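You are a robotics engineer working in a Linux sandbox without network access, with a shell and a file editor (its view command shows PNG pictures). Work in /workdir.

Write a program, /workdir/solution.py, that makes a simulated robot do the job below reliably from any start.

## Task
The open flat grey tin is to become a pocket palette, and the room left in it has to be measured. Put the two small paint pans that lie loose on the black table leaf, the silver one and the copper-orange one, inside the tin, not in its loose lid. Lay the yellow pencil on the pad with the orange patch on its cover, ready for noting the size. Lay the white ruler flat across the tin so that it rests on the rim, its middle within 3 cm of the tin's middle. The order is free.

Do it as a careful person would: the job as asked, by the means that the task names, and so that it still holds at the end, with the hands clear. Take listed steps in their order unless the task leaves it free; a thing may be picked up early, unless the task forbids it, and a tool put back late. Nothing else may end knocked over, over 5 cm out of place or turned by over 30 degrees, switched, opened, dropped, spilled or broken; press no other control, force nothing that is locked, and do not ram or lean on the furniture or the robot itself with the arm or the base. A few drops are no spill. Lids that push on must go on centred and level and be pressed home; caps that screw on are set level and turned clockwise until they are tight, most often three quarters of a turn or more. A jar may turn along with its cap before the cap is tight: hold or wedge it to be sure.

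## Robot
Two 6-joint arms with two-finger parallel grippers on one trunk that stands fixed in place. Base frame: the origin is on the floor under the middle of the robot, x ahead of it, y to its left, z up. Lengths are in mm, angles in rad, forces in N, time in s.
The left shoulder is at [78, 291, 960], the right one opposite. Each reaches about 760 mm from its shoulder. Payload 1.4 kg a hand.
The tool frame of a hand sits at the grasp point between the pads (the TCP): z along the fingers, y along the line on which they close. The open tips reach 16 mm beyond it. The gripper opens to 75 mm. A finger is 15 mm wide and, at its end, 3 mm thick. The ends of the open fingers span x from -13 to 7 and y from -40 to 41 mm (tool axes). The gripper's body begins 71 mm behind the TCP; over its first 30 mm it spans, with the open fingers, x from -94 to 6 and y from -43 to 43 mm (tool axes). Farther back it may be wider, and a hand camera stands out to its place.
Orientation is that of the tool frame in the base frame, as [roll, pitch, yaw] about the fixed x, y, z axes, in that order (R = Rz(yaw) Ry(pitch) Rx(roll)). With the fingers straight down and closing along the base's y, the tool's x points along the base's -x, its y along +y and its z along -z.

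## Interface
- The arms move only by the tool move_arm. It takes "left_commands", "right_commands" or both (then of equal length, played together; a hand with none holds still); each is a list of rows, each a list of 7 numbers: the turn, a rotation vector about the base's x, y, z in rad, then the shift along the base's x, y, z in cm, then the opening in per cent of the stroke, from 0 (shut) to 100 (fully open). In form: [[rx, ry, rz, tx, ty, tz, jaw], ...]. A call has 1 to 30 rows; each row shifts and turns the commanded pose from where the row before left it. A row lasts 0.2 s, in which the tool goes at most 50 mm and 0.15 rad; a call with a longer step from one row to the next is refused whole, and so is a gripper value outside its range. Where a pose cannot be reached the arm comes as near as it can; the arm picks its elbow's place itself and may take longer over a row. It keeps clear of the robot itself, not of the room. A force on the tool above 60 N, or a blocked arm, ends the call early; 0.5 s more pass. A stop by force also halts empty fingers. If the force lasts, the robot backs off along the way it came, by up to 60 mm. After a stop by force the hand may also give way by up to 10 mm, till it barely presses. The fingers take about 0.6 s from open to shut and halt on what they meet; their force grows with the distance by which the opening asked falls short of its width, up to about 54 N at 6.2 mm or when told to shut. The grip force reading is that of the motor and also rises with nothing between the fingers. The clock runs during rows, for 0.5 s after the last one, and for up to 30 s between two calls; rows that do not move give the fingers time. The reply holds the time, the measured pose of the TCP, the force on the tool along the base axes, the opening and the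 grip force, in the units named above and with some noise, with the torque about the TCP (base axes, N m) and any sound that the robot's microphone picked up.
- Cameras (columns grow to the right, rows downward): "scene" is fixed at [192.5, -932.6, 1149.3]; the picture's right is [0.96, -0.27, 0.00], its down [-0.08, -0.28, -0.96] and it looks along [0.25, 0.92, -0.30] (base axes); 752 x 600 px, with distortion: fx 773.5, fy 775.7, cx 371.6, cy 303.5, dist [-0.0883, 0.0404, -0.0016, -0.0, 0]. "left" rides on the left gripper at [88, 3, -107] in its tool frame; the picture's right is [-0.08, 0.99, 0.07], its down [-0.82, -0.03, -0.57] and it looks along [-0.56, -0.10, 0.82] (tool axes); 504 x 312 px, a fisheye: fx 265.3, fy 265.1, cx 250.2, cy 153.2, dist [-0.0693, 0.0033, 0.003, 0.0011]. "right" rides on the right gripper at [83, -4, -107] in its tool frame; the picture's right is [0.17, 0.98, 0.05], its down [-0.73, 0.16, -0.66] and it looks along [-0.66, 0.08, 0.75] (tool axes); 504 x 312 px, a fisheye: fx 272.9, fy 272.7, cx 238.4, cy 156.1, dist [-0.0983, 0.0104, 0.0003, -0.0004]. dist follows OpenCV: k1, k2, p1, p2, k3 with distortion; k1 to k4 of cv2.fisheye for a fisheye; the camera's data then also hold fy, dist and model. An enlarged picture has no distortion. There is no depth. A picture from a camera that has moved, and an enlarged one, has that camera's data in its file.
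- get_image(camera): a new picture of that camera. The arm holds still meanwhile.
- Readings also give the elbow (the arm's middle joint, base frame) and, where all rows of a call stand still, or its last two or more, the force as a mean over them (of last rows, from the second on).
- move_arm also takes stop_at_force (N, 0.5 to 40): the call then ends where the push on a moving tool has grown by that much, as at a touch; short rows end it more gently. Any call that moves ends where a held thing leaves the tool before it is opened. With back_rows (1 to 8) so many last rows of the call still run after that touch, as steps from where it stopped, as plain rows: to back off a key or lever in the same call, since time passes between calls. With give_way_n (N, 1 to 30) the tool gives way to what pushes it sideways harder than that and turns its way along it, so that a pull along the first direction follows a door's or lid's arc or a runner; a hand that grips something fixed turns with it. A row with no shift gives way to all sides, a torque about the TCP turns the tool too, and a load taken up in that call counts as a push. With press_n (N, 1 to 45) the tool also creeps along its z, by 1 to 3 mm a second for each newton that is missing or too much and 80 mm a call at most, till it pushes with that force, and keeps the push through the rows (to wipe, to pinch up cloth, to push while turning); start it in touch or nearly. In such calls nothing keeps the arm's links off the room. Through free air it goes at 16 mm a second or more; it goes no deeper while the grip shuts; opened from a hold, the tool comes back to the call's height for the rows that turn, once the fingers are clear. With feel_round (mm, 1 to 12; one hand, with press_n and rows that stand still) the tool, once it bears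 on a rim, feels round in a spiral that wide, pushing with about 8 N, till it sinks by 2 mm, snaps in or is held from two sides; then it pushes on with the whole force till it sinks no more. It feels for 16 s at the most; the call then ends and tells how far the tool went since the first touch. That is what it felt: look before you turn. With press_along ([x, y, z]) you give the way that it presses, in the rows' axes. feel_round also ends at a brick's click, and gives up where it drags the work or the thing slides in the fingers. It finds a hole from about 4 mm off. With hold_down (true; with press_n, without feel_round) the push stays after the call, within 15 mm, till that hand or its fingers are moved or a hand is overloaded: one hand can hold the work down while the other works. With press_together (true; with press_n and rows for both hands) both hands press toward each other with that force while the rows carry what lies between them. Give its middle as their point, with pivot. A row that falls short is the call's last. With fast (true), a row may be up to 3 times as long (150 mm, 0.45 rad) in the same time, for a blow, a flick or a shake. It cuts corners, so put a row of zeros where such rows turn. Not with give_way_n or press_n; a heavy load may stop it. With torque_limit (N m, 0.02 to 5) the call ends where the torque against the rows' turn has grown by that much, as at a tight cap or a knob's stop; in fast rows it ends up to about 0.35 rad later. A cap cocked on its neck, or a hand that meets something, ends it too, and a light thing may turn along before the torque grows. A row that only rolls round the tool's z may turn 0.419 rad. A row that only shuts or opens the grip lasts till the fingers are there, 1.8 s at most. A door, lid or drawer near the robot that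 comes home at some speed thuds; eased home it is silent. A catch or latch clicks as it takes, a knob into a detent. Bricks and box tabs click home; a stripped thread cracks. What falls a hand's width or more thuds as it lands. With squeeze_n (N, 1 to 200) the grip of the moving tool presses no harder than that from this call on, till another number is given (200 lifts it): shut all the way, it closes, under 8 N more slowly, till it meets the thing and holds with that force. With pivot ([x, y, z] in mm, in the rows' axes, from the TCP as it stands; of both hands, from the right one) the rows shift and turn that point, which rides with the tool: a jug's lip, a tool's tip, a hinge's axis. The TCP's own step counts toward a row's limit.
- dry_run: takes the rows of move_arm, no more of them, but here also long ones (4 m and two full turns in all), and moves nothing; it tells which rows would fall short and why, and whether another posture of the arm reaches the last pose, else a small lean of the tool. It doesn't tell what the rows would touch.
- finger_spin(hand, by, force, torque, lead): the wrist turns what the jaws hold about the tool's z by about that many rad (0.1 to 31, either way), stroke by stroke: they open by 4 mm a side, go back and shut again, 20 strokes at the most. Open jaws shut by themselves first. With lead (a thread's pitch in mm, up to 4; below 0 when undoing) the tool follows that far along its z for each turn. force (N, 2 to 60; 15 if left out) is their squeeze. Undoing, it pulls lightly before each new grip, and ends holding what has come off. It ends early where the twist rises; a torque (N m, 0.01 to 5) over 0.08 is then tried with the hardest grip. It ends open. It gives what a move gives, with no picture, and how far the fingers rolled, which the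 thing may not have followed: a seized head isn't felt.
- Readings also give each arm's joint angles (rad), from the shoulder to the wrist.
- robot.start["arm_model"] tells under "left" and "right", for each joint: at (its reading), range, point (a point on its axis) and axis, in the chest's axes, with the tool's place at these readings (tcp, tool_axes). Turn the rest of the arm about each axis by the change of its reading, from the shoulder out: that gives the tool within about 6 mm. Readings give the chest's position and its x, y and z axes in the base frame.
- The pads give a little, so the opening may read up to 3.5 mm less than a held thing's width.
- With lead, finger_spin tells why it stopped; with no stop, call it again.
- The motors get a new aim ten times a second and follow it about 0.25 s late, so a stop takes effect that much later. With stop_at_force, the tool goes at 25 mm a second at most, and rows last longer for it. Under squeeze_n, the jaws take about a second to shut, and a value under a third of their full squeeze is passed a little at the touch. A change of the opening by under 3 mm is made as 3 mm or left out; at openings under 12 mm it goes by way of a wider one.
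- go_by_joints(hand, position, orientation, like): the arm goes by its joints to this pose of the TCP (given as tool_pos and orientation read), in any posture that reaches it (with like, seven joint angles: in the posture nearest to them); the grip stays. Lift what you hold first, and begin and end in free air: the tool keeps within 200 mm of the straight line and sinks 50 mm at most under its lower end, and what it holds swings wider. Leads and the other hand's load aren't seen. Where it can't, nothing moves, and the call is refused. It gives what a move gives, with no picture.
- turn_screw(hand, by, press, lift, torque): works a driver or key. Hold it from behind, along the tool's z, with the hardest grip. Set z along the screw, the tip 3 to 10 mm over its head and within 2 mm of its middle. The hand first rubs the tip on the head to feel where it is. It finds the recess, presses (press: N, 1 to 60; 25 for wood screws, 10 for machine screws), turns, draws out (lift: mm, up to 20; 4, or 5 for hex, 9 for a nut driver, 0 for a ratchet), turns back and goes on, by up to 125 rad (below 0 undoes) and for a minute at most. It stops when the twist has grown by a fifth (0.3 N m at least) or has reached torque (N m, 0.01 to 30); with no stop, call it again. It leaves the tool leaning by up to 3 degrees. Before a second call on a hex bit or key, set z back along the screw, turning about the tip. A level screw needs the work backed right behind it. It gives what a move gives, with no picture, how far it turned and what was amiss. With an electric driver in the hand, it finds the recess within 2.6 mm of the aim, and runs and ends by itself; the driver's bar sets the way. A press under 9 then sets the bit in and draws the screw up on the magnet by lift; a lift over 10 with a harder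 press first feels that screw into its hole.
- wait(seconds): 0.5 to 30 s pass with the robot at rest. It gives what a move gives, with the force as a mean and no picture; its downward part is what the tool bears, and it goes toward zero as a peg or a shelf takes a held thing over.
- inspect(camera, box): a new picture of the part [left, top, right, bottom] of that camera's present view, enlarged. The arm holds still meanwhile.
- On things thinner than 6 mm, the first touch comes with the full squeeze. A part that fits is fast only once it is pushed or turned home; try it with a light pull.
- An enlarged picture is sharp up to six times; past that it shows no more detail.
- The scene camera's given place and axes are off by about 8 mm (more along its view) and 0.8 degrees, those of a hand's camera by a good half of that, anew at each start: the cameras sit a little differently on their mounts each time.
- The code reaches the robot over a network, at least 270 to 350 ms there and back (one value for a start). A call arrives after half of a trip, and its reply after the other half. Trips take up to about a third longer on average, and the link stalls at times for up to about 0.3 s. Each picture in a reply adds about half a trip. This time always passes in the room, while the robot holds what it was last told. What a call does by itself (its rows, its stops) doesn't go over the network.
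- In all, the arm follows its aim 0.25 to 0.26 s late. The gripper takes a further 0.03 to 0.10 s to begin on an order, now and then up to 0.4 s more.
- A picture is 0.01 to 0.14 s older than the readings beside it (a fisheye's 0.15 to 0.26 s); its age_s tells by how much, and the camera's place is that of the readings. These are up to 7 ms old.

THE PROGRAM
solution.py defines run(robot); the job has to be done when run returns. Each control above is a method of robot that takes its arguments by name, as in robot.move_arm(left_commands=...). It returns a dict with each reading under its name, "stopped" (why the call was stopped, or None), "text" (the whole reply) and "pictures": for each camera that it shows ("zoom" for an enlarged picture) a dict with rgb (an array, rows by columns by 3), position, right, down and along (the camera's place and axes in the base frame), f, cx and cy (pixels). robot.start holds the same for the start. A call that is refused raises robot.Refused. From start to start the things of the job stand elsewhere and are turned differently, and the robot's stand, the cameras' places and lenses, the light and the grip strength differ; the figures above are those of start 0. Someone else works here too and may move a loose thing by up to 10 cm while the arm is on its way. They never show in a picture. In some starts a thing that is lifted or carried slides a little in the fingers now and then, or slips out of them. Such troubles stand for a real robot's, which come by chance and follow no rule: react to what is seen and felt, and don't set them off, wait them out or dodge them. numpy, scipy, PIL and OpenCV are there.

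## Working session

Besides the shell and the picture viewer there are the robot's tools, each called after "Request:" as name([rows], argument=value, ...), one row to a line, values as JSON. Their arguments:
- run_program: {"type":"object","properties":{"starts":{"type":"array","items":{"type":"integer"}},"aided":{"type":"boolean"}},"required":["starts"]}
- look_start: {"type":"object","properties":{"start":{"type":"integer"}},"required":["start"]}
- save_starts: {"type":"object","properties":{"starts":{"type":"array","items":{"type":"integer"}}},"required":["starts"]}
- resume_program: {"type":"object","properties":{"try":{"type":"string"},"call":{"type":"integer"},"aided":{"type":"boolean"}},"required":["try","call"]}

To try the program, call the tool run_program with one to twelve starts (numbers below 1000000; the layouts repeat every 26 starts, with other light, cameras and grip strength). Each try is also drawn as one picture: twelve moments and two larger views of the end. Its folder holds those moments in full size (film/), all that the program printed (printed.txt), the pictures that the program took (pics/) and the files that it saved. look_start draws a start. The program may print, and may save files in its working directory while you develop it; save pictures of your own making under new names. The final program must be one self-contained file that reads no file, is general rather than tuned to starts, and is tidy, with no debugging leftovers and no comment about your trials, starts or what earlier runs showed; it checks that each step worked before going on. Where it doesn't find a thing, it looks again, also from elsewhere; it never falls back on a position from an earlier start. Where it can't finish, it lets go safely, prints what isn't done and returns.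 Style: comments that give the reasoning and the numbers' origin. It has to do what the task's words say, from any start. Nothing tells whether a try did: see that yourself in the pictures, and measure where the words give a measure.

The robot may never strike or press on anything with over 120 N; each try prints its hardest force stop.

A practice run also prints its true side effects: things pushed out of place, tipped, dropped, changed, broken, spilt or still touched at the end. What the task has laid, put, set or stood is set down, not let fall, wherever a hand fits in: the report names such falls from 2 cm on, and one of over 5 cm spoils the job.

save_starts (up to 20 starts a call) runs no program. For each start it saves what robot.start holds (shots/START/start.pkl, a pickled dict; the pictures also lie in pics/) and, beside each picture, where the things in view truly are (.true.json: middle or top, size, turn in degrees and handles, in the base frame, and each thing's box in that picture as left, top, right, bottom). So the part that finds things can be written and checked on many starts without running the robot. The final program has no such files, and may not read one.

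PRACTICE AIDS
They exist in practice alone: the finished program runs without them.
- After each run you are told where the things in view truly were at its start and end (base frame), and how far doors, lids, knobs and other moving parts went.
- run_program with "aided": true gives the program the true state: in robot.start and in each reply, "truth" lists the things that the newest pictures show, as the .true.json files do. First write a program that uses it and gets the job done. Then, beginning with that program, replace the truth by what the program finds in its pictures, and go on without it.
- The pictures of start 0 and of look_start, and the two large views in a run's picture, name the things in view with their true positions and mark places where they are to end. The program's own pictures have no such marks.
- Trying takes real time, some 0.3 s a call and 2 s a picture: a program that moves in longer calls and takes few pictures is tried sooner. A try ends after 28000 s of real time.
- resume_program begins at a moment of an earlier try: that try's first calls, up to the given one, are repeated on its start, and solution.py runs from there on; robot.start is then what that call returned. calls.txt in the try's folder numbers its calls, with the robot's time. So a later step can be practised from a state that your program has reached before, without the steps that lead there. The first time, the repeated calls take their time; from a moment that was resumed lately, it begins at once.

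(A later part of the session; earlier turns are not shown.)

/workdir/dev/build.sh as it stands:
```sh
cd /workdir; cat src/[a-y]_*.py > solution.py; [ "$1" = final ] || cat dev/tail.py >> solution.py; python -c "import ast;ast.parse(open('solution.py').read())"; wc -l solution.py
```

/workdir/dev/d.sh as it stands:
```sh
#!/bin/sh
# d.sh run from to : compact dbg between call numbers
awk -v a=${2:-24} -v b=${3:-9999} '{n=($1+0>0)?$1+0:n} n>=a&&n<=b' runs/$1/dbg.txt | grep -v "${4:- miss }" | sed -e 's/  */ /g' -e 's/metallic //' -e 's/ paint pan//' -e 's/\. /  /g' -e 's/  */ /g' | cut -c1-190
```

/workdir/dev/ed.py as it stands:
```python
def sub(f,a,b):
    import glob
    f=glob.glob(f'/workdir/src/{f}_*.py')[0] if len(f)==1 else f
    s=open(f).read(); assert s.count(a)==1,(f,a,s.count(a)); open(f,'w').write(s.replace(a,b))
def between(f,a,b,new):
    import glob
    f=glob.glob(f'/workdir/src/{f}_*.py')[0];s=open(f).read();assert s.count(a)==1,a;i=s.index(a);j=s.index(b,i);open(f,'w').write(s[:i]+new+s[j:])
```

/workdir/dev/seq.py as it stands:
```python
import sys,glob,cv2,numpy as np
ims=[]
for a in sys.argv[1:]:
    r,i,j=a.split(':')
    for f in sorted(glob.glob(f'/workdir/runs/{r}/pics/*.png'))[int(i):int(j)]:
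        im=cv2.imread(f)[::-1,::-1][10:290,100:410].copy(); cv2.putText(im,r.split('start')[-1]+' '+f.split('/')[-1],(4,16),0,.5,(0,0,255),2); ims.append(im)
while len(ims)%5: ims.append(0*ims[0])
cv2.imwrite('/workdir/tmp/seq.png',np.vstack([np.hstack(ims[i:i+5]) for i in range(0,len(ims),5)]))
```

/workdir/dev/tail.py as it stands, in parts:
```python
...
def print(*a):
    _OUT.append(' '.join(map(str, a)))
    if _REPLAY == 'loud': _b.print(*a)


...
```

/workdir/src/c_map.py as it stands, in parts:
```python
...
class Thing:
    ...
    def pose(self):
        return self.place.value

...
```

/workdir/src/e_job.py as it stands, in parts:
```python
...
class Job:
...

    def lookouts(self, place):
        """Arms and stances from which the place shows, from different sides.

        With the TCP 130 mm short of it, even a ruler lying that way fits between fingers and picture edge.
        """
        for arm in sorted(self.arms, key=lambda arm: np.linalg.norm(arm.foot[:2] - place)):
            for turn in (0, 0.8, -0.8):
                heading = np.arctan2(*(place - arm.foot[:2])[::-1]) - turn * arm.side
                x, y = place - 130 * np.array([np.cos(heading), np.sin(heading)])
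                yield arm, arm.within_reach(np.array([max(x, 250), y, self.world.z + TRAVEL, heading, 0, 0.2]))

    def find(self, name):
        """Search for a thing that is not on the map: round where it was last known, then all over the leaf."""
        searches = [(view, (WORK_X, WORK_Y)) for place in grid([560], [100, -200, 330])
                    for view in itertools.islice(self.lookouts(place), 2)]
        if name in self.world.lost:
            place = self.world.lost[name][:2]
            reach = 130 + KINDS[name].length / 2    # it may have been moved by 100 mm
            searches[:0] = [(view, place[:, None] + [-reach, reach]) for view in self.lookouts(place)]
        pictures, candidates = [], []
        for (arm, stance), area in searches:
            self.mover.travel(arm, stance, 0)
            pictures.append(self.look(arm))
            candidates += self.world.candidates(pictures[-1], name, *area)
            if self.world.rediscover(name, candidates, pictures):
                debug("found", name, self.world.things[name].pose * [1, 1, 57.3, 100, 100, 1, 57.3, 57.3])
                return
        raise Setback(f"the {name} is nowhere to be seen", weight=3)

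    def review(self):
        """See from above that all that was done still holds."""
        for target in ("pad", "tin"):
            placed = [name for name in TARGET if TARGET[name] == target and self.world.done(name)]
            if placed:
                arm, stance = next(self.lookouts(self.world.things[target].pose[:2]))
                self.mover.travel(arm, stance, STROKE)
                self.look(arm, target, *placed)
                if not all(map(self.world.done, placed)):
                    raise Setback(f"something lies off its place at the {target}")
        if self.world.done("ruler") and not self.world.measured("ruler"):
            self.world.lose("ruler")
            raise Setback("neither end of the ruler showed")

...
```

View /workdir/tmp/ends.png

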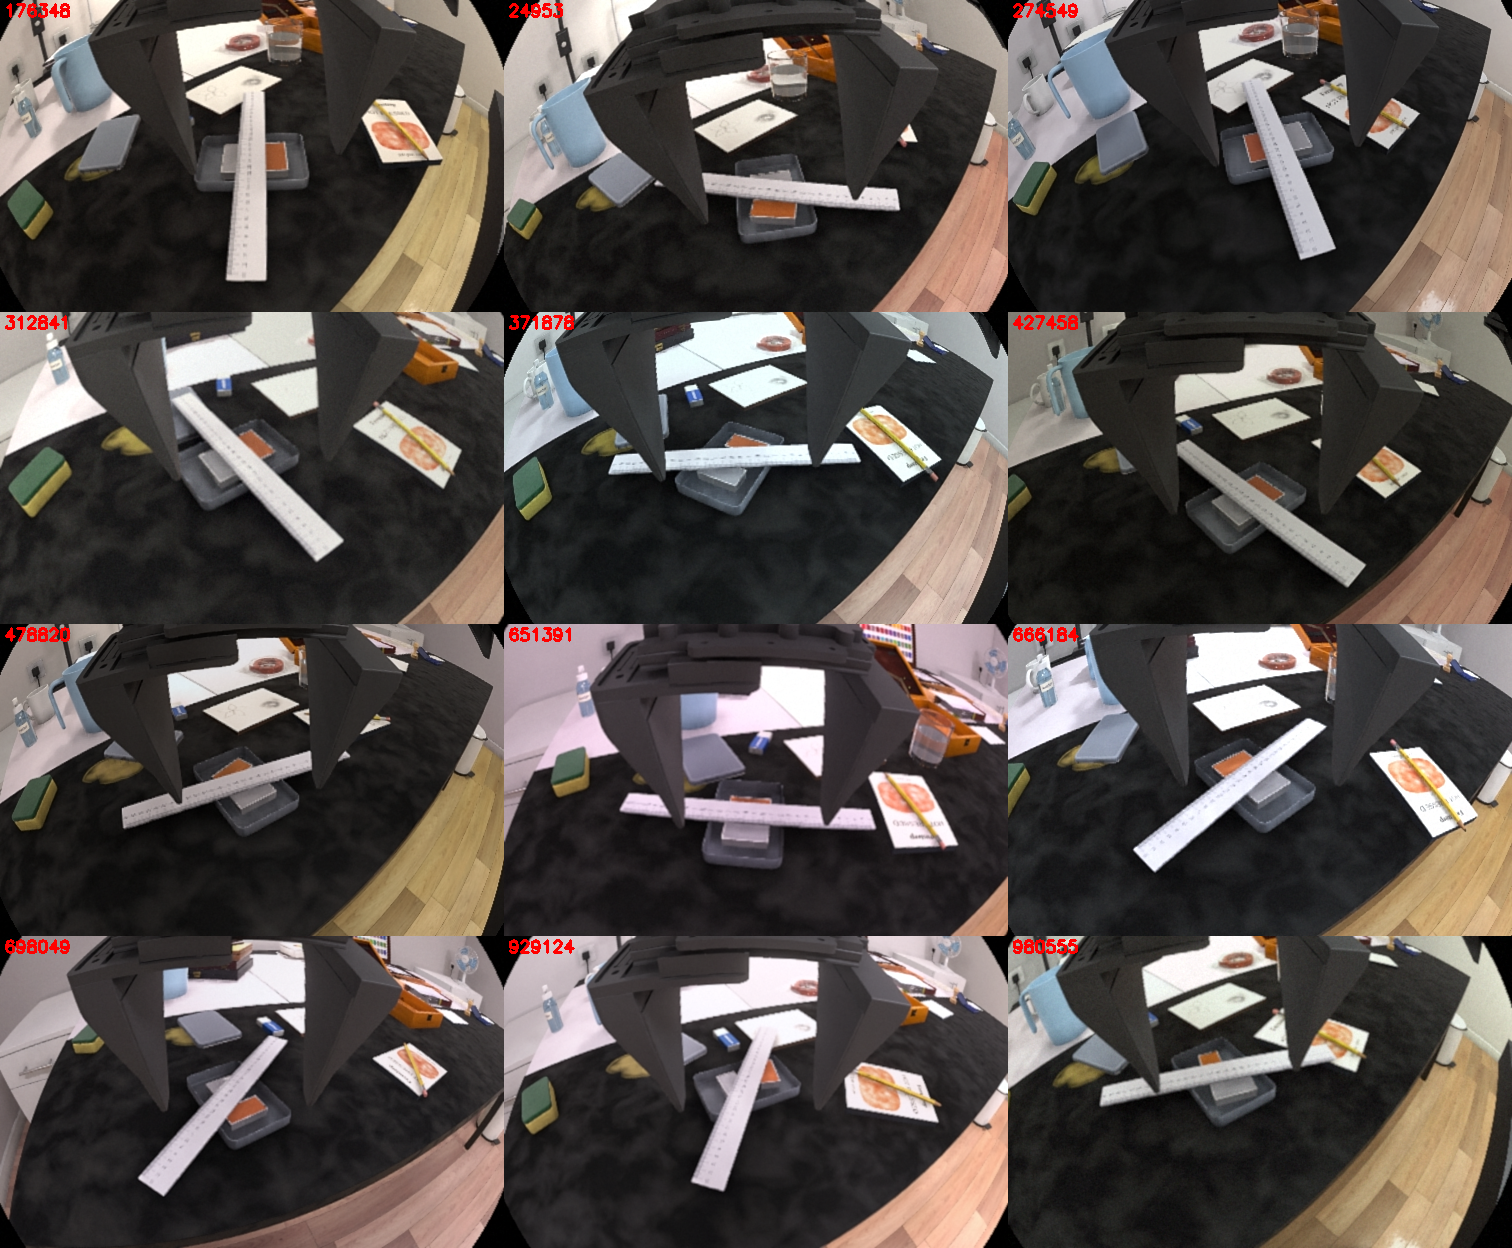

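View /workdir/tmp/seq.png

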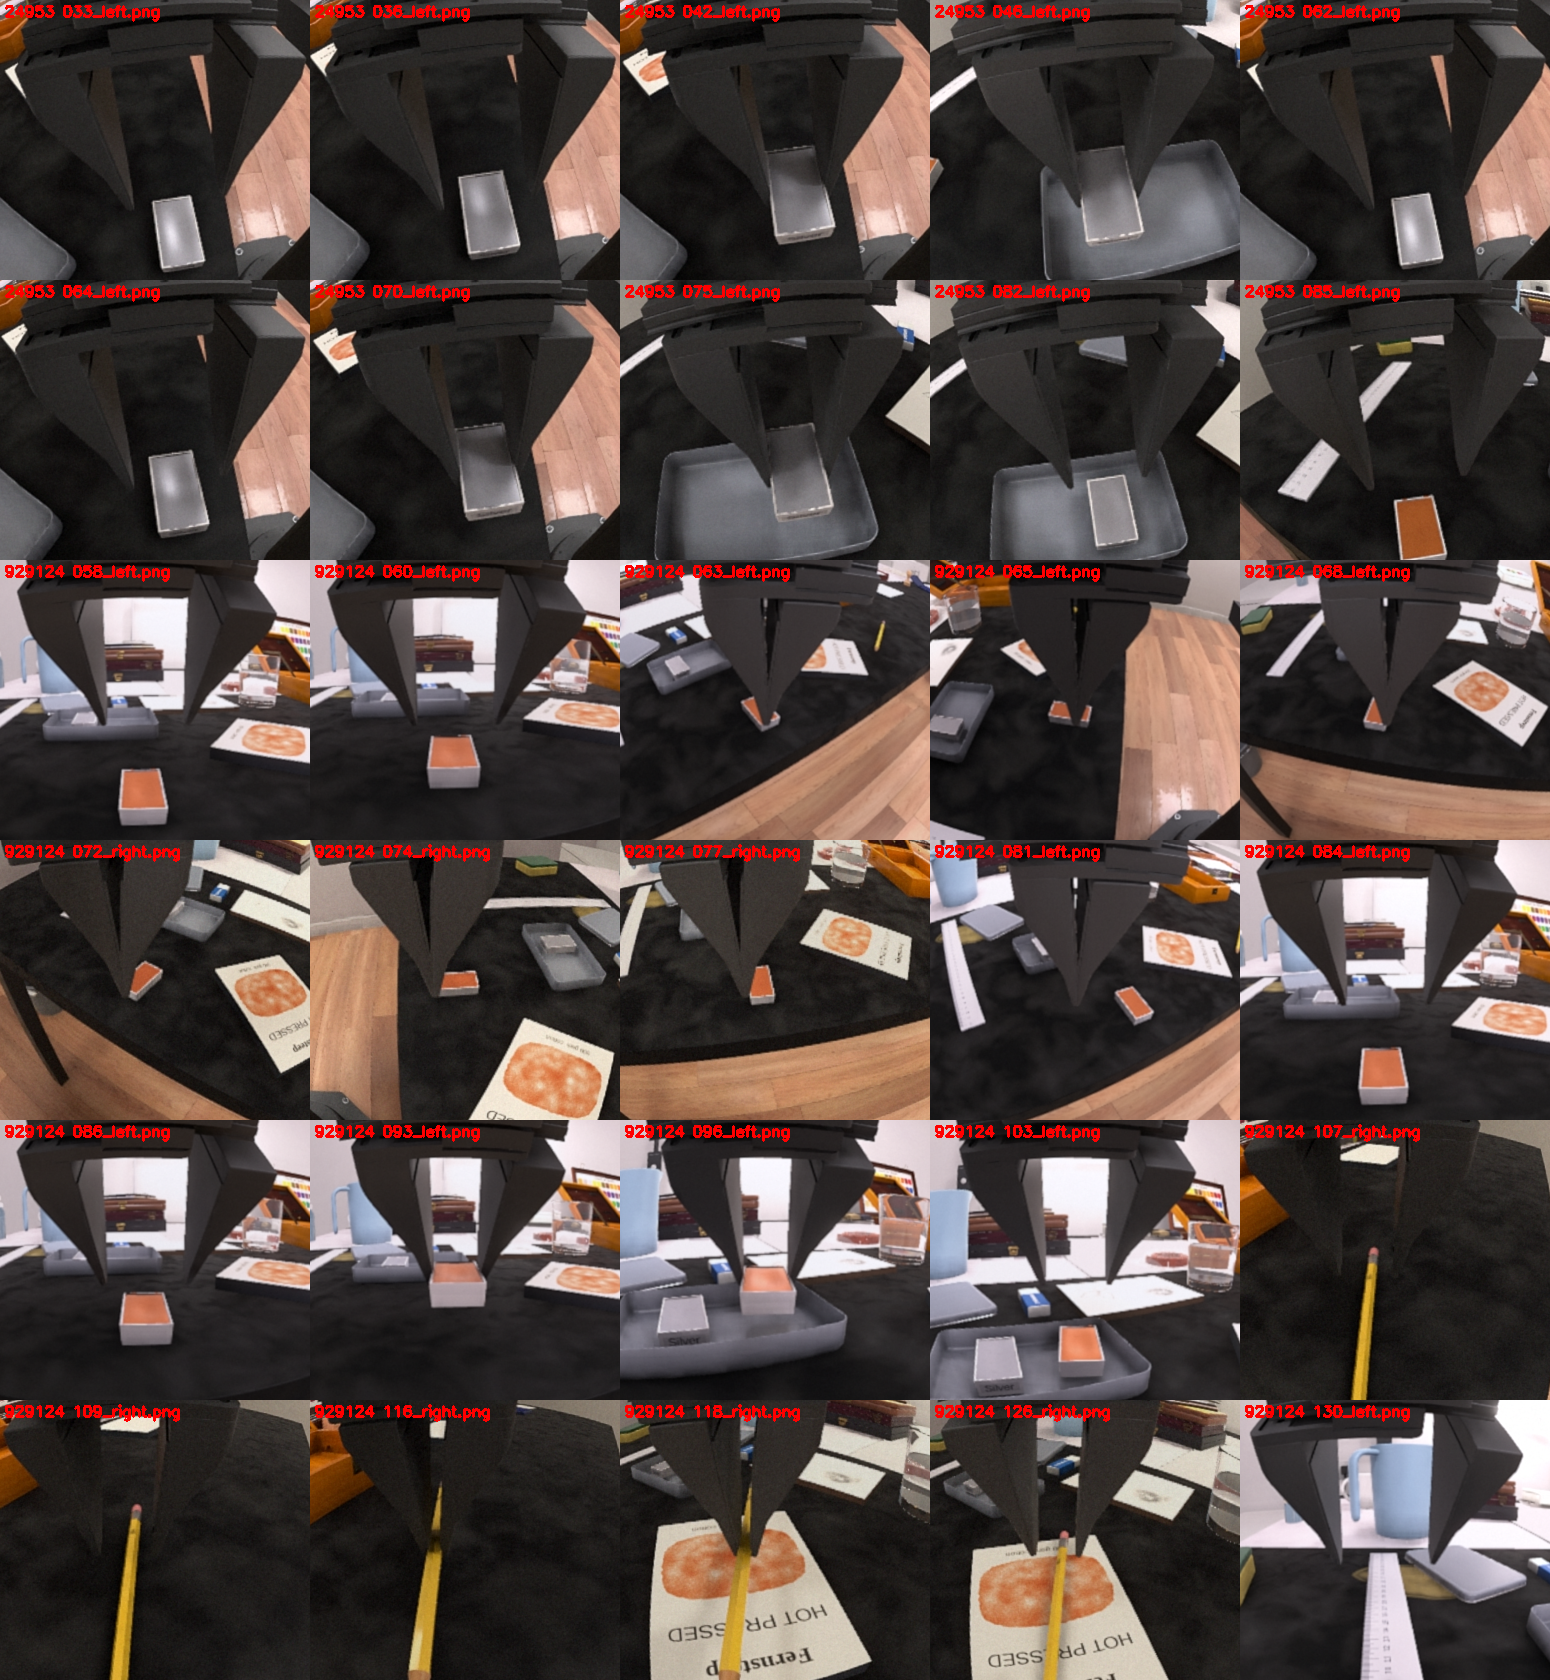

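```bash
cd /workdir && python - <<'E'
import sys; sys.path.insert(0,'dev')
from ed import *
between('e','''    def lookouts(self, place):''','''        for arm in sorted(self.arms''','''    def lookouts(self, place, short):
        """Arms and stances from which the place shows, from different sides, with the TCP so far short of it.

        At 130 mm the place shows between the open fingertips, with room for a ruler's half before it.
        At 80 mm a pan there lies clear of the shut ones.
        """
''')
sub('e','place - 130 * np.array','place - short * np.array')
sub('e','itertools.islice(self.lookouts(place), 2)','itertools.islice(self.lookouts(place, 80), 2)')
sub('e','for view in self.lookouts(place)]','for view in self.lookouts(place, 80)]')
sub('e','next(self.lookouts(self.world.things[target].pose[:2]))','next(self.lookouts(self.world.things[target].pose[:2], 130))')
E
sh dev/build.sh
```

```text
1663 solution.py
```

Request:
run_program(starts=[929124,24953,90969,371878], aided=true)

```text
start 929124: the program ran to its end; ended at 283 s after 122 calls; force stops 0; side effects: none; picture: runs/022_start929124/film.png
truly, at the start (base frame, mm): metallic silver paint pan middle [501.0, 162.0, 793.0], turned -41.0 degrees; grey flat tin top [663.0, 82.0, 790.0], turned 4.0 degrees; metallic copper paint pan middle [514.0, 37.0, 793.0], turned 91.0 degrees; pencil middle [588.0, -311.0, 791.0], turned 120.0 degrees; hot pressed pocket pad middle [580.0, -115.0, 793.0]; white ruler middle [706.0, 244.0, 789.0], turned 6.0 degrees; grey flat tin middle [663.0, 82.0, 796.0], turned 4.0 degrees
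truly, at the end (base frame, mm): metallic silver paint pan middle [665.0, 101.0, 797.0], turned -85.0 degrees; grey flat tin top [664.0, 82.0, 790.0], turned 5.0 degrees; metallic copper paint pan middle [668.0, 54.0, 797.0], turned 80.0 degrees; pencil middle [585.0, -114.0, 802.0], turned -154.0 degrees; hot pressed pocket pad middle [580.0, -114.0, 793.0]; white ruler middle [660.0, 82.0, 806.0], turned -35.0 degrees; grey flat tin middle [664.0, 82.0, 796.0], turned 5.0 degrees
truly, parts that move: lid stay turns from 0 (shut) to 145 (open) degrees: 145 at the start, 145 to 145 on the way, 145 at the end; lid stay turns from 0 (shut) to 145 (open) degrees: 145 at the start, 145 to 145 on the way, 145 at the end; lid stay turns from 0 (shut) to 145 (open) degrees: 145 at the start, 145 to 145 on the way, 145 at the end; mister pump button slides from 0 (shut) to 6 (open) mm: -0 at the start, -0 to -0 on the way, -0 at the end
held thing left the tool; the commanded pose is now the measured one). | calls 122 cpu 30

start 24953: the program ran to its end; ended at 233 s after 105 calls; force stops 0; side effects: none; picture: runs/022_start24953/film.png
truly, at the start (base frame, mm): metallic silver paint pan middle [324.0, 67.0, 779.0], turned -170.0 degrees; grey flat tin top [459.0, 99.0, 776.0], turned -117.0 degrees; metallic copper paint pan middle [326.0, 221.0, 779.0], turned 133.0 degrees; pencil middle [495.0, -322.0, 777.0], turned 1.0 degrees; hot pressed pocket pad middle [494.0, -156.0, 779.0]; white ruler middle [437.0, 375.0, 774.0], turned 20.0 degrees; grey flat tin middle [459.0, 99.0, 781.0], turned -117.0 degrees; pencil drawing block middle [635.0, 36.0, 777.0], turned -81.0 degrees; water glass middle [688.0, -99.0, 819.0], turned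 -69.0 degrees; grey flat tin lid middle [640.0, 269.0, 777.0], turned -65.0 degrees
truly, at the end (base frame, mm): metallic silver paint pan middle [477.0, 88.0, 783.0], turned -26.0 degrees; grey flat tin top [459.0, 99.0, 776.0], turned -117.0 degrees; metallic copper paint pan middle [434.0, 112.0, 783.0], turned 154.0 degrees; pencil middle [486.0, -153.0, 788.0], turned -30.0 degrees; hot pressed pocket pad middle [494.0, -156.0, 779.0]; white ruler middle [459.0, 100.0, 791.0], turned 53.0 degrees; grey flat tin middle [459.0, 99.0, 781.0], turned -117.0 degrees; sponge middle [647.0, 497.0, 788.0]; grey flat tin lid middle [640.0, 269.0, 777.0], turned -65.0 degrees
truly, parts that move: lid stay turns from 0 (shut) to 145 (open) degrees: 145 at the start, 145 to 145 on the way, 145 at the end; lid stay turns from 0 (shut) to 145 (open) degrees: 145 at the start, 145 to 145 on the way, 145 at the end; lid stay turns from 0 (shut) to 145 (open) degrees: 145 at the start, 145 to 145 on the way, 145 at the end; lower elastic cord slides from 0 (shut) to 3 (open) mm: -0 at the start, -0 to -0 on the way, -0 at the end; third elastic loop slides from 0 (shut) to 5 (open) mm: -0 at the start, -0 to -0 on the way, -0 at the end; fifth elastic loop slides from 0 (shut) to 5 (open) mm: -0 at the start, -0 to -0 on the way, -0 at the end
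calls 105 cpu 24

start 90969: the program ran to its end; ended at 295 s after 128 calls; force stops 0; side effects: none; picture: runs/022_start90969/film.png
truly, at the start (base frame, mm): metallic silver paint pan middle [527.0, -71.0, 789.0], turned 54.0 degrees; grey flat tin top [664.0, 210.0, 786.0], turned -61.0 degrees; metallic copper paint pan middle [575.0, 62.0, 789.0], turned -27.0 degrees; pencil middle [643.0, -335.0, 787.0], turned -149.0 degrees; hot pressed pocket pad middle [650.0, -66.0, 789.0]; white ruler middle [595.0, 381.0, 785.0], turned 0.0 degrees; grey flat tin middle [664.0, 210.0, 792.0], turned -61.0 degrees
truly, at the end (base frame, mm): metallic silver paint pan middle [652.0, 201.0, 793.0], turned 41.0 degrees; grey flat tin top [678.0, 213.0, 786.0], turned -64.0 degrees; metallic copper paint pan middle [695.0, 222.0, 793.0], turned -108.0 degrees; pencil middle [642.0, -66.0, 798.0], turned -153.0 degrees; hot pressed pocket pad middle [650.0, -66.0, 789.0]; white ruler middle [680.0, 216.0, 802.0], turned -23.0 degrees; grey flat tin middle [678.0, 213.0, 792.0], turned -64.0 degrees
truly, parts that move: mister pump button slides from 0 (shut) to 6 (open) mm: -0 at the start, -0 to -0 on the way, -0 at the end; lid stay turns from 0 (shut) to 145 (open) degrees: 145 at the start, 145 to 145 on the way, 145 at the end; lid stay turns from 0 (shut) to 145 (open) degrees: 145 at the start, 145 to 145 on the way, 145 at the end; lower elastic cord slides from 0 (shut) to 3 (open) mm: -0 at the start, -0 to -0 on the way, -0 at the end; fifth elastic loop slides from 0 (shut) to 5 (open) mm: -0 at the start, -0 to -0 on the way, -0 at the end; third elastic loop slides from 0 (shut) to 5 (open) mm: -0 at the start, -0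 to -0 on the way, -0 at the end
Setback: the copper pan?. | held thing left the tool; the commanded pose is now the measured one). | calls 128 cpu 31

start 371878: the program ran to its end; ended at 249 s after 106 calls; force stops 0; side effects: none; picture: runs/022_start371878/film.png
truly, at the start (base frame, mm): metallic silver paint pan middle [357.0, 134.0, 786.0], turned -174.0 degrees; grey flat tin top [479.0, 79.0, 783.0], turned 29.0 degrees; metallic copper paint pan middle [376.0, -38.0, 786.0], turned 85.0 degrees; pencil middle [533.0, -350.0, 784.0], turned 56.0 degrees; hot pressed pocket pad middle [396.0, -134.0, 786.0]; white ruler middle [398.0, 207.0, 782.0], turned 1.0 degrees; grey flat tin middle [479.0, 79.0, 789.0], turned 29.0 degrees; grey flat tin lid middle [654.0, 143.0, 784.0], turned -109.0 degrees; sponge middle [605.0, 358.0, 795.0]; water glass middle [612.0, -217.0, 826.0], turned -101.0 degrees; eraser middle [661.0, 48.0, 786.0], turned -14.0 degrees; pencil drawing block middle [632.0, -68.0, 784.0], turned -85.0 degrees
truly, at the end (base frame, mm): metallic silver paint pan middle [470.0, 99.0, 790.0], turned -61.0 degrees; grey flat tin top [479.0, 78.0, 783.0], turned 29.0 degrees; metallic copper paint pan middle [490.0, 53.0, 790.0], turned 119.0 degrees; pencil middle [388.0, -132.0, 795.0], turned -11.0 degrees; hot pressed pocket pad middle [396.0, -134.0, 786.0]; white ruler middle [479.0, 78.0, 799.0], turned 59.0 degrees; grey flat tin middle [479.0, 78.0, 789.0], turned 29.0 degrees; sponge middle [605.0, 358.0, 795.0]; water glass middle [612.0, -217.0, 826.0], turned -101.0 degrees; wooden sketch box middle [685.0, -423.0, 804.0], turned -89.0 degrees
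truly, parts that move: lid stay turns from 0 (shut) to 145 (open) degrees: 145 at the start, 145 to 145 on the way, 145 at the end; lid stay turns from 0 (shut) to 145 (open) degrees: 145 at the start, 145 to 145 on the way, 145 at the end; lid stay turns from 0 (shut) to 145 (open) degrees: 145 at the start, 145 to 145 on the way, 145 at the end; first elastic loop slides from 0 (shut) to 5 (open) mm: -0 at the start, -0 to -0 on the way, -0 at the end
calls 106 cpu 37
```

```bash
cd /workdir && for r in 929124 90969; do echo == $r; grep -E "Setback|candidate|found|seek copper|NUDGED" runs/022_start$r/dbg.txt | sed 's/  */ /g' | cut -c1-110; done; echo == 24953; grep -E "set down" runs/022_start24953/dbg.txt | cut -c1-60; sh dev/d.sh 022_start24953 36 41 xxx | cut -c1-110; echo == 371878; grep -E "seek ruler" runs/022_start371878/dbg.txt; grep -E "look.*copper" runs/022_start929124/dbg.txt | cut -c1-40; grep -E "look.*ruler" runs/022_start371878/dbg.txt | cut -c1-40
```

```text
== 929124
45 seek copper pan 0.97 0.97 [2 2]
47 seek copper pan 0.85 0.85 [1 2]
60 seek copper pan 0.97 0.97 [2 2]
Setback: a move ended early (stopped in row 5 (left hand): the held thing left the tool; the commanded pose is
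96 candidate ruler [698.1 236.2 0.1 1. 1. -0. 0. 0. ] 1.0 0.98 1
96 found ruler [700. 235.4 7.9 99.9 99.5 -0. 0. 0. ]
== 90969
47 seek copper pan None None None
Setback: the copper pan did not show where expected.
49 candidate copper pan [515.6 132. 1.1 1. 1. 0. 0. 0. ] 1.0 1.0 0
51 candidate copper pan [515.6 132. 1.1 1. 1. 0. 0. 0. ] 1.0 1.0 1
51 found copper pan [516.1 131.7 62.2 100. 98.5 0. 0. -0. ]
54 seek copper pan 1.0 1.0 [2 2]
56 seek copper pan 1.0 1.0 [2 2]
69 seek copper pan 1.0 1.0 [2 2]
Setback: a move ended early (stopped in row 7 (left hand): the held thing left the tool; the commanded pose is
103 candidate ruler [592.2 386.3 3.1 1. 1. -0. 0. -0. ] 1.0 0.89 1
103 found ruler [593.9 384.4 179.7 99.7 99. -0. 0. -0. ]
== 24953
39 set down 1.82 25.1
56 set down 1.01 25.1
75 set down -0.44 5.7
94 set down 0.39 30.9
36 miss left 803.96 0.99 [-1.2 -0.6 1.2 -0.3 0.1 -0 ] True
37 seek tin 1.0 0.79 [2 2]
37 look left z774.5 play 0.8 3 tin[454 98.8 153.6 100.8 96.3 0 -0 -0 ]
37 place 0.39 [474 91.8 794.1 1.1 -0 -0 ]
38 TRUE silver [474 88 816 -26 0.] -> [477 88 783 -26 0.]
38 miss left 35.75 1.04 [-0.2 -0.6 2.2 -0.1 0 0.1] False
39 touch [-0.4 -0.9 1.8 -0.1 0 0.1] -0.41
39 set down 1.82 25.1
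== 371878
82   seek ruler 1.0 0.65 [1 2]
84   seek ruler 1.0 0.68 [1 2]
105   seek ruler 1.0 0.82 [2 2]
45 look left z788.7 play 0.8 6 copper pa
47 look left z788.9 play 0.6 4 copper pa
60 look left z788.9 play 1.1 6 tin[662.7
121 look left z788.6 play 1.4 4 tin[663.
82 look left z781.8 play 1.3 3 ruler[398
84 look left z781.9 play 1.3 3 ruler[398
105 look left z781.9 play 0.8 5 tin[478.
```

```bash
cd /workdir && python dev/final.py && grep -nE "open\(|pickle|truth|debug|trial[s]? [0-9]|start [0-9]|import os|time\." solution.py; python -c "
s=[731148,88429,542136,967945,150112,604515,333339,777778,219607,459016,845017,60033]
print([x%26 for x in s])
import glob;print([x for x in s if glob.glob(f'runs/*_start{x}')])"
```

```text
1579 lines
used once: []
[2, 3, 10, 17, 14, 15, 19, 14, 11, 12, 17, 25]
[]
```

Request:
run_program(starts=[731148,88429,542136,967945,150112,604515,333339,777778,219607,459016,845017,60033])

```text
start 731148: the program ran to its end; ended at 274 s after 111 calls; force stops 0; side effects: none; picture: runs/023_start731148/film.png
truly, at the start (base frame, mm): metallic silver paint pan middle [520.0, -4.0, 787.0], turned -126.0 degrees; grey flat tin top [638.0, 136.0, 784.0], turned -89.0 degrees; metallic copper paint pan middle [554.0, 280.0, 787.0], turned -38.0 degrees; pencil middle [678.0, -210.0, 785.0], turned 31.0 degrees; hot pressed pocket pad middle [649.0, -48.0, 787.0]; white ruler middle [768.0, 333.0, 783.0], turned -2.0 degrees; grey flat tin middle [638.0, 136.0, 790.0], turned -89.0 degrees
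truly, at the end (base frame, mm): metallic silver paint pan middle [610.0, 134.0, 791.0], turned -89.0 degrees; grey flat tin top [639.0, 136.0, 784.0], turned -89.0 degrees; metallic copper paint pan middle [666.0, 139.0, 791.0], turned -89.0 degrees; pencil middle [639.0, -50.0, 796.0], turned 16.0 degrees; hot pressed pocket pad middle [650.0, -47.0, 787.0]; white ruler middle [639.0, 134.0, 800.0], turned -69.0 degrees; grey flat tin middle [639.0, 136.0, 790.0], turned -89.0 degrees
truly, parts that move: lid stay turns from 0 (shut) to 145 (open) degrees: 145 at the start, 145 to 145 on the way, 145 at the end; lid stay turns from 0 (shut) to 145 (open) degrees: 145 at the start, 145 to 145 on the way, 145 at the end; first elastic loop slides from 0 (shut) to 5 (open) mm: -0 at the start, -0 to -0 on the way, -0 at the end; lid stay turns from 0 (shut) to 145 (open) degrees: 145 at the start, 145 to 145 on the way, 145 at the end; mister pump button slides from 0 (shut) to 6 (open) mm: -0 at the start, -0 to -0 on the way, -0 at the end

start 88429: the program ran to its end; ended at 266 s after 112 calls; force stops 0; side effects: none; picture: runs/023_start88429/film.png
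truly, at the start (base frame, mm): metallic silver paint pan middle [562.0, -42.0, 791.0], turned -7.0 degrees; grey flat tin top [649.0, 19.0, 788.0], turned -4.0 degrees; metallic copper paint pan middle [530.0, 131.0, 791.0], turned 3.0 degrees; pencil middle [669.0, -302.0, 788.0], turned 70.0 degrees; hot pressed pocket pad middle [677.0, -129.0, 791.0]; white ruler middle [563.0, 228.0, 786.0], turned 6.0 degrees; grey flat tin middle [649.0, 19.0, 793.0], turned -4.0 degrees
truly, at the end (base frame, mm): metallic silver paint pan middle [652.0, 42.0, 795.0], turned 85.0 degrees; grey flat tin top [651.0, 21.0, 788.0], turned -4.0 degrees; metallic copper paint pan middle [652.0, -6.0, 795.0], turned 71.0 degrees; pencil middle [651.0, -137.0, 799.0], turned 13.0 degrees; hot pressed pocket pad middle [677.0, -129.0, 791.0]; white ruler middle [650.0, 25.0, 803.0], turned -24.0 degrees; grey flat tin middle [651.0, 21.0, 793.0], turned -4.0 degrees
truly, parts that move: lid stay turns from 0 (shut) to 145 (open) degrees: 145 at the start, 145 to 145 on the way, 145 at the end; lid stay turns from 0 (shut) to 145 (open) degrees: 145 at the start, 145 to 145 on the way, 145 at the end; lid stay turns from 0 (shut) to 145 (open) degrees: 145 at the start, 145 to 145 on the way, 145 at the end; first elastic loop slides from 0 (shut) to 5 (open) mm: -0 at the start, -0 to -0 on the way, -0 at the end; second elastic loop slides from 0 (shut) to 5 (open) mm: -0 at the start, -0 to -0 on the way, -0 at the end
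Setback: the pencil did not show where expected.

start 542136: the program ran to its end; ended at 327 s after 144 calls; force stops 0; side effects: none; picture: runs/023_start542136/film.png
truly, at the start (base frame, mm): metallic silver paint pan middle [483.0, 118.0, 790.0], turned -168.0 degrees; grey flat tin top [640.0, 160.0, 787.0], turned 124.0 degrees; metallic copper paint pan middle [592.0, 14.0, 790.0], turned 23.0 degrees; pencil middle [670.0, -260.0, 788.0], turned 132.0 degrees; hot pressed pocket pad middle [639.0, -86.0, 790.0]; white ruler middle [661.0, 289.0, 786.0], turned 11.0 degrees; grey flat tin middle [640.0, 160.0, 793.0], turned 124.0 degrees
truly, at the end (base frame, mm): metallic silver paint pan middle [620.0, 146.0, 794.0], turned -131.0 degrees; grey flat tin top [641.0, 159.0, 787.0], turned 124.0 degrees; metallic copper paint pan middle [662.0, 175.0, 794.0], turned 49.0 degrees; pencil middle [637.0, -83.0, 800.0], turned 164.0 degrees; hot pressed pocket pad middle [639.0, -86.0, 790.0]; white ruler middle [642.0, 163.0, 803.0], turned -36.0 degrees; grey flat tin middle [641.0, 159.0, 793.0], turned 124.0 degrees
truly, parts that move: mister pump button slides from 0 (shut) to 6 (open) mm: -0 at the start, -0 to -0 on the way, -0 at the end; lid stay turns from 0 (shut) to 145 (open) degrees: 145 at the start, 145 to 145 on the way, 145 at the end; lid stay turns from 0 (shut) to 145 (open) degrees: 145 at the start, 145 to 145 on the way, 145 at the end; lid stay turns from 0 (shut) to 145 (open) degrees: 145 at the start, 145 to 145 on the way, 145 at the end; lid stay turns from 0 (shut) to 145 (open) degrees: 145 at the start, 145 to 145 on the way, 145 at the end; lid stay turns from 0 (shut) to 145 (open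) degrees: 145 at the start, 145 to 145 on the way, 145 at the end
Setback: the pencil did not come down on its seat.
Setback: the fingers missed the pencil.

start 967945: the program ran to its end; ended at 262 s after 114 calls; force stops 0; side effects: none; picture: runs/023_start967945/film.png
truly, at the start (base frame, mm): metallic silver paint pan middle [391.0, 59.0, 794.0], turned -145.0 degrees; grey flat tin top [502.0, 60.0, 791.0], turned 85.0 degrees; metallic copper paint pan middle [452.0, 165.0, 794.0], turned 148.0 degrees; pencil middle [438.0, -298.0, 792.0], turned 111.0 degrees; hot pressed pocket pad middle [483.0, -97.0, 794.0]; white ruler middle [446.0, 371.0, 790.0], turned -4.0 degrees; grey flat tin middle [502.0, 60.0, 797.0], turned 85.0 degrees; grey flat tin lid middle [687.0, 164.0, 792.0], turned -61.0 degrees
truly, at the end (base frame, mm): metallic silver paint pan middle [483.0, 60.0, 798.0], turned 175.0 degrees; grey flat tin top [506.0, 59.0, 791.0], turned 85.0 degrees; metallic copper paint pan middle [525.0, 57.0, 798.0], turned 175.0 degrees; pencil middle [488.0, -98.0, 803.0], turned -175.0 degrees; hot pressed pocket pad middle [483.0, -97.0, 794.0]; white ruler middle [505.0, 62.0, 807.0], turned -45.0 degrees; grey flat tin middle [506.0, 59.0, 797.0], turned 85.0 degrees; water glass middle [661.0, -245.0, 834.0], turned -56.0 degrees
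truly, parts that move: lid stay turns from 0 (shut) to 145 (open) degrees: 145 at the start, 145 to 145 on the way, 145 at the end; lid stay turns from 0 (shut) to 145 (open) degrees: 145 at the start, 145 to 145 on the way, 145 at the end; lid stay turns from 0 (shut) to 145 (open) degrees: 145 at the start, 145 to 145 on the way, 145 at the end; first elastic loop slides from 0 (shut) to 5 (open) mm: -0 at the start, -0 to -0 on the way, -0 at the end; second elastic loop slides from 0 (shut) to 5 (open) mm: -0 at the start, -0 to -0 on the way, -0 at the end
Setback: the ruler did not show where expected.

start 150112: the program ran to its end; ended at 247 s after 109 calls; force stops 0; side effects: none; picture: runs/023_start150112/film.png
truly, at the start (base frame, mm): metallic silver paint pan middle [501.0, 162.0, 793.0], turned -41.0 degrees; grey flat tin top [663.0, 82.0, 790.0], turned 4.0 degrees; metallic copper paint pan middle [514.0, 37.0, 793.0], turned 91.0 degrees; pencil middle [588.0, -311.0, 791.0], turned 120.0 degrees; hot pressed pocket pad middle [580.0, -115.0, 793.0]; white ruler middle [706.0, 244.0, 789.0], turned 6.0 degrees; grey flat tin middle [663.0, 82.0, 796.0], turned 4.0 degrees
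truly, at the end (base frame, mm): metallic silver paint pan middle [660.0, 102.0, 797.0], turned -85.0 degrees; grey flat tin top [663.0, 82.0, 790.0], turned 4.0 degrees; metallic copper paint pan middle [664.0, 54.0, 797.0], turned 79.0 degrees; pencil middle [579.0, -122.0, 802.0], turned -139.0 degrees; hot pressed pocket pad middle [580.0, -115.0, 793.0]; white ruler middle [666.0, 83.0, 806.0], turned -35.0 degrees; grey flat tin middle [663.0, 82.0, 796.0], turned 4.0 degrees
truly, parts that move: lid stay turns from 0 (shut) to 145 (open) degrees: 145 at the start, 145 to 145 on the way, 145 at the end; lid stay turns from 0 (shut) to 145 (open) degrees: 145 at the start, 145 to 145 on the way, 145 at the end; lid stay turns from 0 (shut) to 145 (open) degrees: 145 at the start, 145 to 145 on the way, 145 at the end

start 604515: the program ran to its end; ended at 265 s after 109 calls; force stops 0; side effects: none; picture: runs/023_start604515/film.png
truly, at the start (base frame, mm): metallic silver paint pan middle [368.0, 58.0, 777.0], turned 37.0 degrees; grey flat tin top [503.0, 3.0, 774.0], turned 154.0 degrees; metallic copper paint pan middle [411.0, 178.0, 777.0], turned 23.0 degrees; pencil middle [540.0, -388.0, 775.0], turned 66.0 degrees; hot pressed pocket pad middle [475.0, -145.0, 777.0]; white ruler middle [586.0, 253.0, 773.0], turned 7.0 degrees; grey flat tin middle [503.0, 3.0, 780.0], turned 154.0 degrees; grey flat tin lid middle [691.0, 165.0, 775.0], turned -96.0 degrees; eraser middle [711.0, 63.0, 777.0], turned 14.0 degrees; pencil drawing block middle [663.0, -63.0, 775.0], turned -84.0 degrees; sponge middle [700.0, 349.0, 787.0]; water glass middle [687.0, -228.0, 817.0], turned -120.0 degrees
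truly, at the end (base frame, mm): metallic silver paint pan middle [491.0, -23.0, 781.0], turned 64.0 degrees; grey flat tin top [503.0, 3.0, 774.0], turned 154.0 degrees; metallic copper paint pan middle [516.0, 27.0, 781.0], turned 64.0 degrees; pencil middle [479.0, -147.0, 786.0], turned -180.0 degrees; hot pressed pocket pad middle [475.0, -145.0, 777.0]; white ruler middle [503.0, 3.0, 790.0], turned -26.0 degrees; grey flat tin middle [503.0, 3.0, 780.0], turned 154.0 degrees; sponge middle [700.0, 349.0, 787.0]
truly, parts that move: lid stay turns from 0 (shut) to 145 (open) degrees: 145 at the start, 145 to 145 on the way, 145 at the end; lid stay turns from 0 (shut) to 145 (open) degrees: 145 at the start, 145 to 145 on the way, 145 at the end; lid stay turns from 0 (shut) to 145 (open) degrees: 145 at the start, 145 to 145 on the way, 145 at the end; mister pump button slides from 0 (shut) to 6 (open) mm: -0 at the start, -0 to -0 on the way, -0 at the end

start 333339: the program ran to its end; ended at 231 s after 106 calls; force stops 0; side effects: none; picture: runs/023_start333339/film.png
truly, at the start (base frame, mm): metallic silver paint pan middle [324.0, 67.0, 779.0], turned -170.0 degrees; grey flat tin top [459.0, 99.0, 776.0], turned -117.0 degrees; metallic copper paint pan middle [326.0, 221.0, 779.0], turned 133.0 degrees; pencil middle [495.0, -322.0, 777.0], turned 1.0 degrees; hot pressed pocket pad middle [494.0, -156.0, 779.0]; white ruler middle [437.0, 375.0, 774.0], turned 20.0 degrees; grey flat tin middle [459.0, 99.0, 781.0], turned -117.0 degrees; grey flat tin lid middle [640.0, 269.0, 777.0], turned -65.0 degrees; pencil drawing block middle [635.0, 36.0, 777.0], turned -81.0 degrees; eraser middle [709.0, 176.0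, 779.0], turned 32.0 degrees
truly, at the end (base frame, mm): metallic silver paint pan middle [477.0, 92.0, 783.0], turned -26.0 degrees; grey flat tin top [459.0, 99.0, 776.0], turned -117.0 degrees; metallic copper paint pan middle [435.0, 111.0, 783.0], turned 154.0 degrees; pencil middle [488.0, -153.0, 788.0], turned -30.0 degrees; hot pressed pocket pad middle [494.0, -157.0, 779.0]; white ruler middle [460.0, 100.0, 791.0], turned 53.0 degrees; grey flat tin middle [459.0, 99.0, 781.0], turned -117.0 degrees; sponge middle [647.0, 497.0, 788.0]; grey flat tin lid middle [640.0, 269.0, 777.0], turned -65.0 degrees
truly, parts that move: lid stay turns from 0 (shut) to 145 (open) degrees: 145 at the start, 145 to 145 on the way, 145 at the end; lid stay turns from 0 (shut) to 145 (open) degrees: 145 at the start, 145 to 145 on the way, 145 at the end; lid stay turns from 0 (shut) to 145 (open) degrees: 145 at the start, 145 to 145 on the way, 145 at the end; lower elastic cord slides from 0 (shut) to 3 (open) mm: -0 at the start, -0 to -0 on the way, -0 at the end; third elastic loop slides from 0 (shut) to 5 (open) mm: -0 at the start, -0 to -0 on the way, -0 at the end; fifth elastic loop slides from 0 (shut) to 5 (open) mm: -0 at the start, -0 to -0 on the way, -0 at the end; fourth elastic loop slides from 0 (shut) to 5 (open) mm: -0 at the start, -0 to -0 on the way, -0 at the end

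start 777778: the program ran to its end; ended at 498 s after 191 calls; force stops 0; side effects: pan copper tipped; picture: runs/023_start777778/film.png
truly, at the start (base frame, mm): metallic silver paint pan middle [501.0, 162.0, 793.0], turned -41.0 degrees; grey flat tin top [663.0, 82.0, 790.0], turned 4.0 degrees; metallic copper paint pan middle [514.0, 37.0, 793.0], turned 91.0 degrees; pencil middle [588.0, -311.0, 791.0], turned 120.0 degrees; hot pressed pocket pad middle [580.0, -115.0, 793.0]; white ruler middle [706.0, 244.0, 789.0], turned 6.0 degrees; grey flat tin middle [663.0, 82.0, 796.0], turned 4.0 degrees
truly, at the end (base frame, mm): 
truly, parts that move: lid stay turns from 0 (shut) to 145 (open) degrees: 145 at the start, 145 to 145 on the way, 145 at the end
Setback: the copper pan did not show where expected.
Setback: a move ended early (stopped in row 13 (left hand): the held thing left the tool; the commanded pose is now the measured one).
Setback: the copper pan is nowhere to be seen.
Setback: the copper pan is nowhere to be seen.
Not done: the copper pan to the tin; the copper pan is nowhere to be seen.

start 219607: the program ran to its end; ended at 274 s after 117 calls; force stops 0; side effects: none; picture: runs/023_start219607/film.png
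truly, at the start (base frame, mm): metallic silver paint pan middle [386.0, -158.0, 784.0], turned 29.0 degrees; grey flat tin top [490.0, 41.0, 781.0], turned -74.0 degrees; metallic copper paint pan middle [376.0, -16.0, 784.0], turned -164.0 degrees; pencil middle [513.0, -304.0, 782.0], turned -56.0 degrees; hot pressed pocket pad middle [543.0, -95.0, 784.0]; white ruler middle [638.0, 227.0, 780.0], turned 9.0 degrees; grey flat tin middle [490.0, 41.0, 787.0], turned -74.0 degrees
truly, at the end (base frame, mm): metallic silver paint pan middle [515.0, 48.0, 788.0], turned 32.0 degrees; grey flat tin top [490.0, 41.0, 781.0], turned -74.0 degrees; metallic copper paint pan middle [468.0, 34.0, 788.0], turned -149.0 degrees; pencil middle [528.0, -99.0, 793.0], turned 16.0 degrees; hot pressed pocket pad middle [543.0, -95.0, 784.0]; white ruler middle [490.0, 42.0, 797.0], turned -33.0 degrees; grey flat tin middle [490.0, 41.0, 787.0], turned -74.0 degrees
truly, parts that move: lid stay turns from 0 (shut) to 145 (open) degrees: 145 at the start, 145 to 145 on the way, 145 at the end; lid stay turns from 0 (shut) to 145 (open) degrees: 145 at the start, 145 to 145 on the way, 145 at the end; lid stay turns from 0 (shut) to 145 (open) degrees: 145 at the start, 145 to 145 on the way, 145 at the end; first elastic loop slides from 0 (shut) to 5 (open) mm: -0 at the start, -0 to -0 on the way, -0 at the end; second elastic loop slides from 0 (shut) to 5 (open) mm: -0 at the start, -0 to -0 on the way, -0 at the end; black pastel case hasp turns from 0 (shut) to 120 (open) degrees: -0 at the start, -0 to -0 on the way, -0 at the end; pine paint case hasp turns from 0 (shut) to 120 (open) degrees: -0 at the start, -0 to -0 on the way, -0 at the end
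Setback: the silver pan did not show where expected.

start 459016: the program ran to its end; ended at 265 s after 106 calls; force stops 0; side effects: none; picture: runs/023_start459016/film.png
truly, at the start (base frame, mm): metallic silver paint pan middle [375.0, 45.0, 784.0], turned 168.0 degrees; grey flat tin top [487.0, 107.0, 781.0], turned 106.0 degrees; metallic copper paint pan middle [334.0, 291.0, 784.0], turned 0.0 degrees; pencil middle [526.0, -238.0, 782.0], turned -114.0 degrees; hot pressed pocket pad middle [389.0, -98.0, 784.0]; white ruler middle [417.0, 399.0, 779.0], turned 8.0 degrees; grey flat tin middle [487.0, 107.0, 786.0], turned 106.0 degrees; sponge middle [612.0, 461.0, 793.0]; grey flat tin lid middle [677.0, 267.0, 782.0], turned -116.0 degrees; watercolour painting block middle [730.0, -553.0, 784.0], turned -105.0 degrees; pencil drawing block middle [665.0, 39.0, 782.0], turned -81.0 degrees; water glass middle [633.0, -148.0, 824.0], turned -90.0 degrees; wooden sketch box middle [743.0, -312.0, 801.0], turned -85.0 degrees; eraser middle [744.0, 146.0, 784.0], turned -10.0 degrees
truly, at the end (base frame, mm): metallic silver paint pan middle [466.0, 100.0, 788.0], turned -164.0 degrees; grey flat tin top [487.0, 107.0, 781.0], turned 106.0 degrees; metallic copper paint pan middle [513.0, 116.0, 788.0], turned -164.0 degrees; pencil middle [391.0, -100.0, 793.0], turned 169.0 degrees; hot pressed pocket pad middle [390.0, -98.0, 784.0]; white ruler middle [487.0, 107.0, 796.0], turned -64.0 degrees; grey flat tin middle [487.0, 107.0, 786.0], turned 106.0 degrees; sponge middle [612.0, 461.0, 793.0]
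truly, parts that move: lid stay turns from 0 (shut) to 145 (open) degrees: 145 at the start, 145 to 145 on the way, 145 at the end; lid stay turns from 0 (shut) to 145 (open) degrees: 145 at the start, 145 to 145 on the way, 145 at the end; lid stay turns from 0 (shut) to 145 (open) degrees: 145 at the start, 145 to 145 on the way, 145 at the end

start 845017: the program ran to its end; ended at 250 s after 107 calls; force stops 0; side effects: none; picture: runs/023_start845017/film.png
truly, at the start (base frame, mm): metallic silver paint pan middle [391.0, 59.0, 794.0], turned -145.0 degrees; grey flat tin top [502.0, 60.0, 791.0], turned 85.0 degrees; metallic copper paint pan middle [452.0, 165.0, 794.0], turned 148.0 degrees; pencil middle [438.0, -298.0, 792.0], turned 111.0 degrees; hot pressed pocket pad middle [483.0, -97.0, 794.0]; white ruler middle [446.0, 371.0, 790.0], turned -4.0 degrees; grey flat tin middle [502.0, 60.0, 797.0], turned 85.0 degrees; pencil drawing block middle [669.0, -47.0, 792.0], turned -86.0 degrees; water glass middle [661.0, -245.0, 834.0], turned -56.0 degrees
truly, at the end (base frame, mm): metallic silver paint pan middle [481.0, 61.0, 798.0], turned 175.0 degrees; grey flat tin top [503.0, 59.0, 791.0], turned 85.0 degrees; metallic copper paint pan middle [530.0, 60.0, 798.0], turned 10.0 degrees; pencil middle [491.0, -97.0, 803.0], turned -176.0 degrees; hot pressed pocket pad middle [483.0, -97.0, 794.0]; white ruler middle [502.0, 61.0, 807.0], turned 65.0 degrees; grey flat tin middle [503.0, 59.0, 797.0], turned 85.0 degrees; water glass middle [661.0, -245.0, 834.0], turned -56.0 degrees; sponge middle [712.0, 423.0, 803.0]
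truly, parts that move: lid stay turns from 0 (shut) to 145 (open) degrees: 145 at the start, 145 to 145 on the way, 145 at the end; lid stay turns from 0 (shut) to 145 (open) degrees: 145 at the start, 145 to 145 on the way, 145 at the end; lid stay turns from 0 (shut) to 145 (open) degrees: 145 at the start, 145 to 145 on the way, 145 at the end; lower elastic cord slides from 0 (shut) to 3 (open) mm: -0 at the start, -0 to -0 on the way, -0 at the end

start 60033: the program ran to its end; ended at 294 s after 125 calls; force stops 0; side effects: none; picture: runs/023_start60033/film.png
truly, at the start (base frame, mm): metallic silver paint pan middle [394.0, -83.0, 786.0], turned 145.0 degrees; grey flat tin top [452.0, 17.0, 783.0], turned 72.0 degrees; metallic copper paint pan middle [491.0, 148.0, 786.0], turned -100.0 degrees; pencil middle [430.0, -413.0, 784.0], turned -85.0 degrees; hot pressed pocket pad middle [509.0, -159.0, 786.0]; white ruler middle [638.0, 223.0, 781.0], turned 11.0 degrees; grey flat tin middle [452.0, 17.0, 788.0], turned 72.0 degrees; water glass middle [713.0, -244.0, 826.0], turned -71.0 degrees; pencil drawing block middle [687.0, -97.0, 784.0], turned -87.0 degrees
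truly, at the end (base frame, mm): metallic silver paint pan middle [426.0, 28.0, 790.0], turned 162.0 degrees; grey flat tin top [452.0, 17.0, 783.0], turned 72.0 degrees; metallic copper paint pan middle [469.0, 8.0, 790.0], turned -108.0 degrees; pencil middle [503.0, -167.0, 795.0], turned 53.0 degrees; hot pressed pocket pad middle [509.0, -159.0, 786.0]; white ruler middle [448.0, 10.0, 798.0], turned 53.0 degrees; grey flat tin middle [452.0, 17.0, 788.0], turned 72.0 degrees; sponge middle [677.0, 351.0, 795.0]
truly, parts that move: lid stay turns from 0 (shut) to 145 (open) degrees: 145 at the start, 145 to 145 on the way, 145 at the end; lid stay turns from 0 (shut) to 145 (open) degrees: 145 at the start, 145 to 145 on the way, 145 at the end; lid stay turns from 0 (shut) to 145 (open) degrees: 145 at the start, 145 to 145 on the way, 145 at the end; mister pump button slides from 0 (shut) to 6 (open) mm: -0 at the start, -0 to -0 on the way, -0 at the end; pine paint case hasp turns from 0 (shut) to 120 (open) degrees: -0 at the start, -0 to -0 on the way, -0 at the end
Setback: the silver pan did not show where expected.
Setback: the ruler has shifted.
Setback: the ruler has shifted.
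Setback: the ruler has shifted.
```

```bash
cd /workdir && cp solution.py tmp/final_023.py && cp -r src tmp/src_023 && python dev/seq.py 023_start777778:26:41
```

```text
(no output)
```

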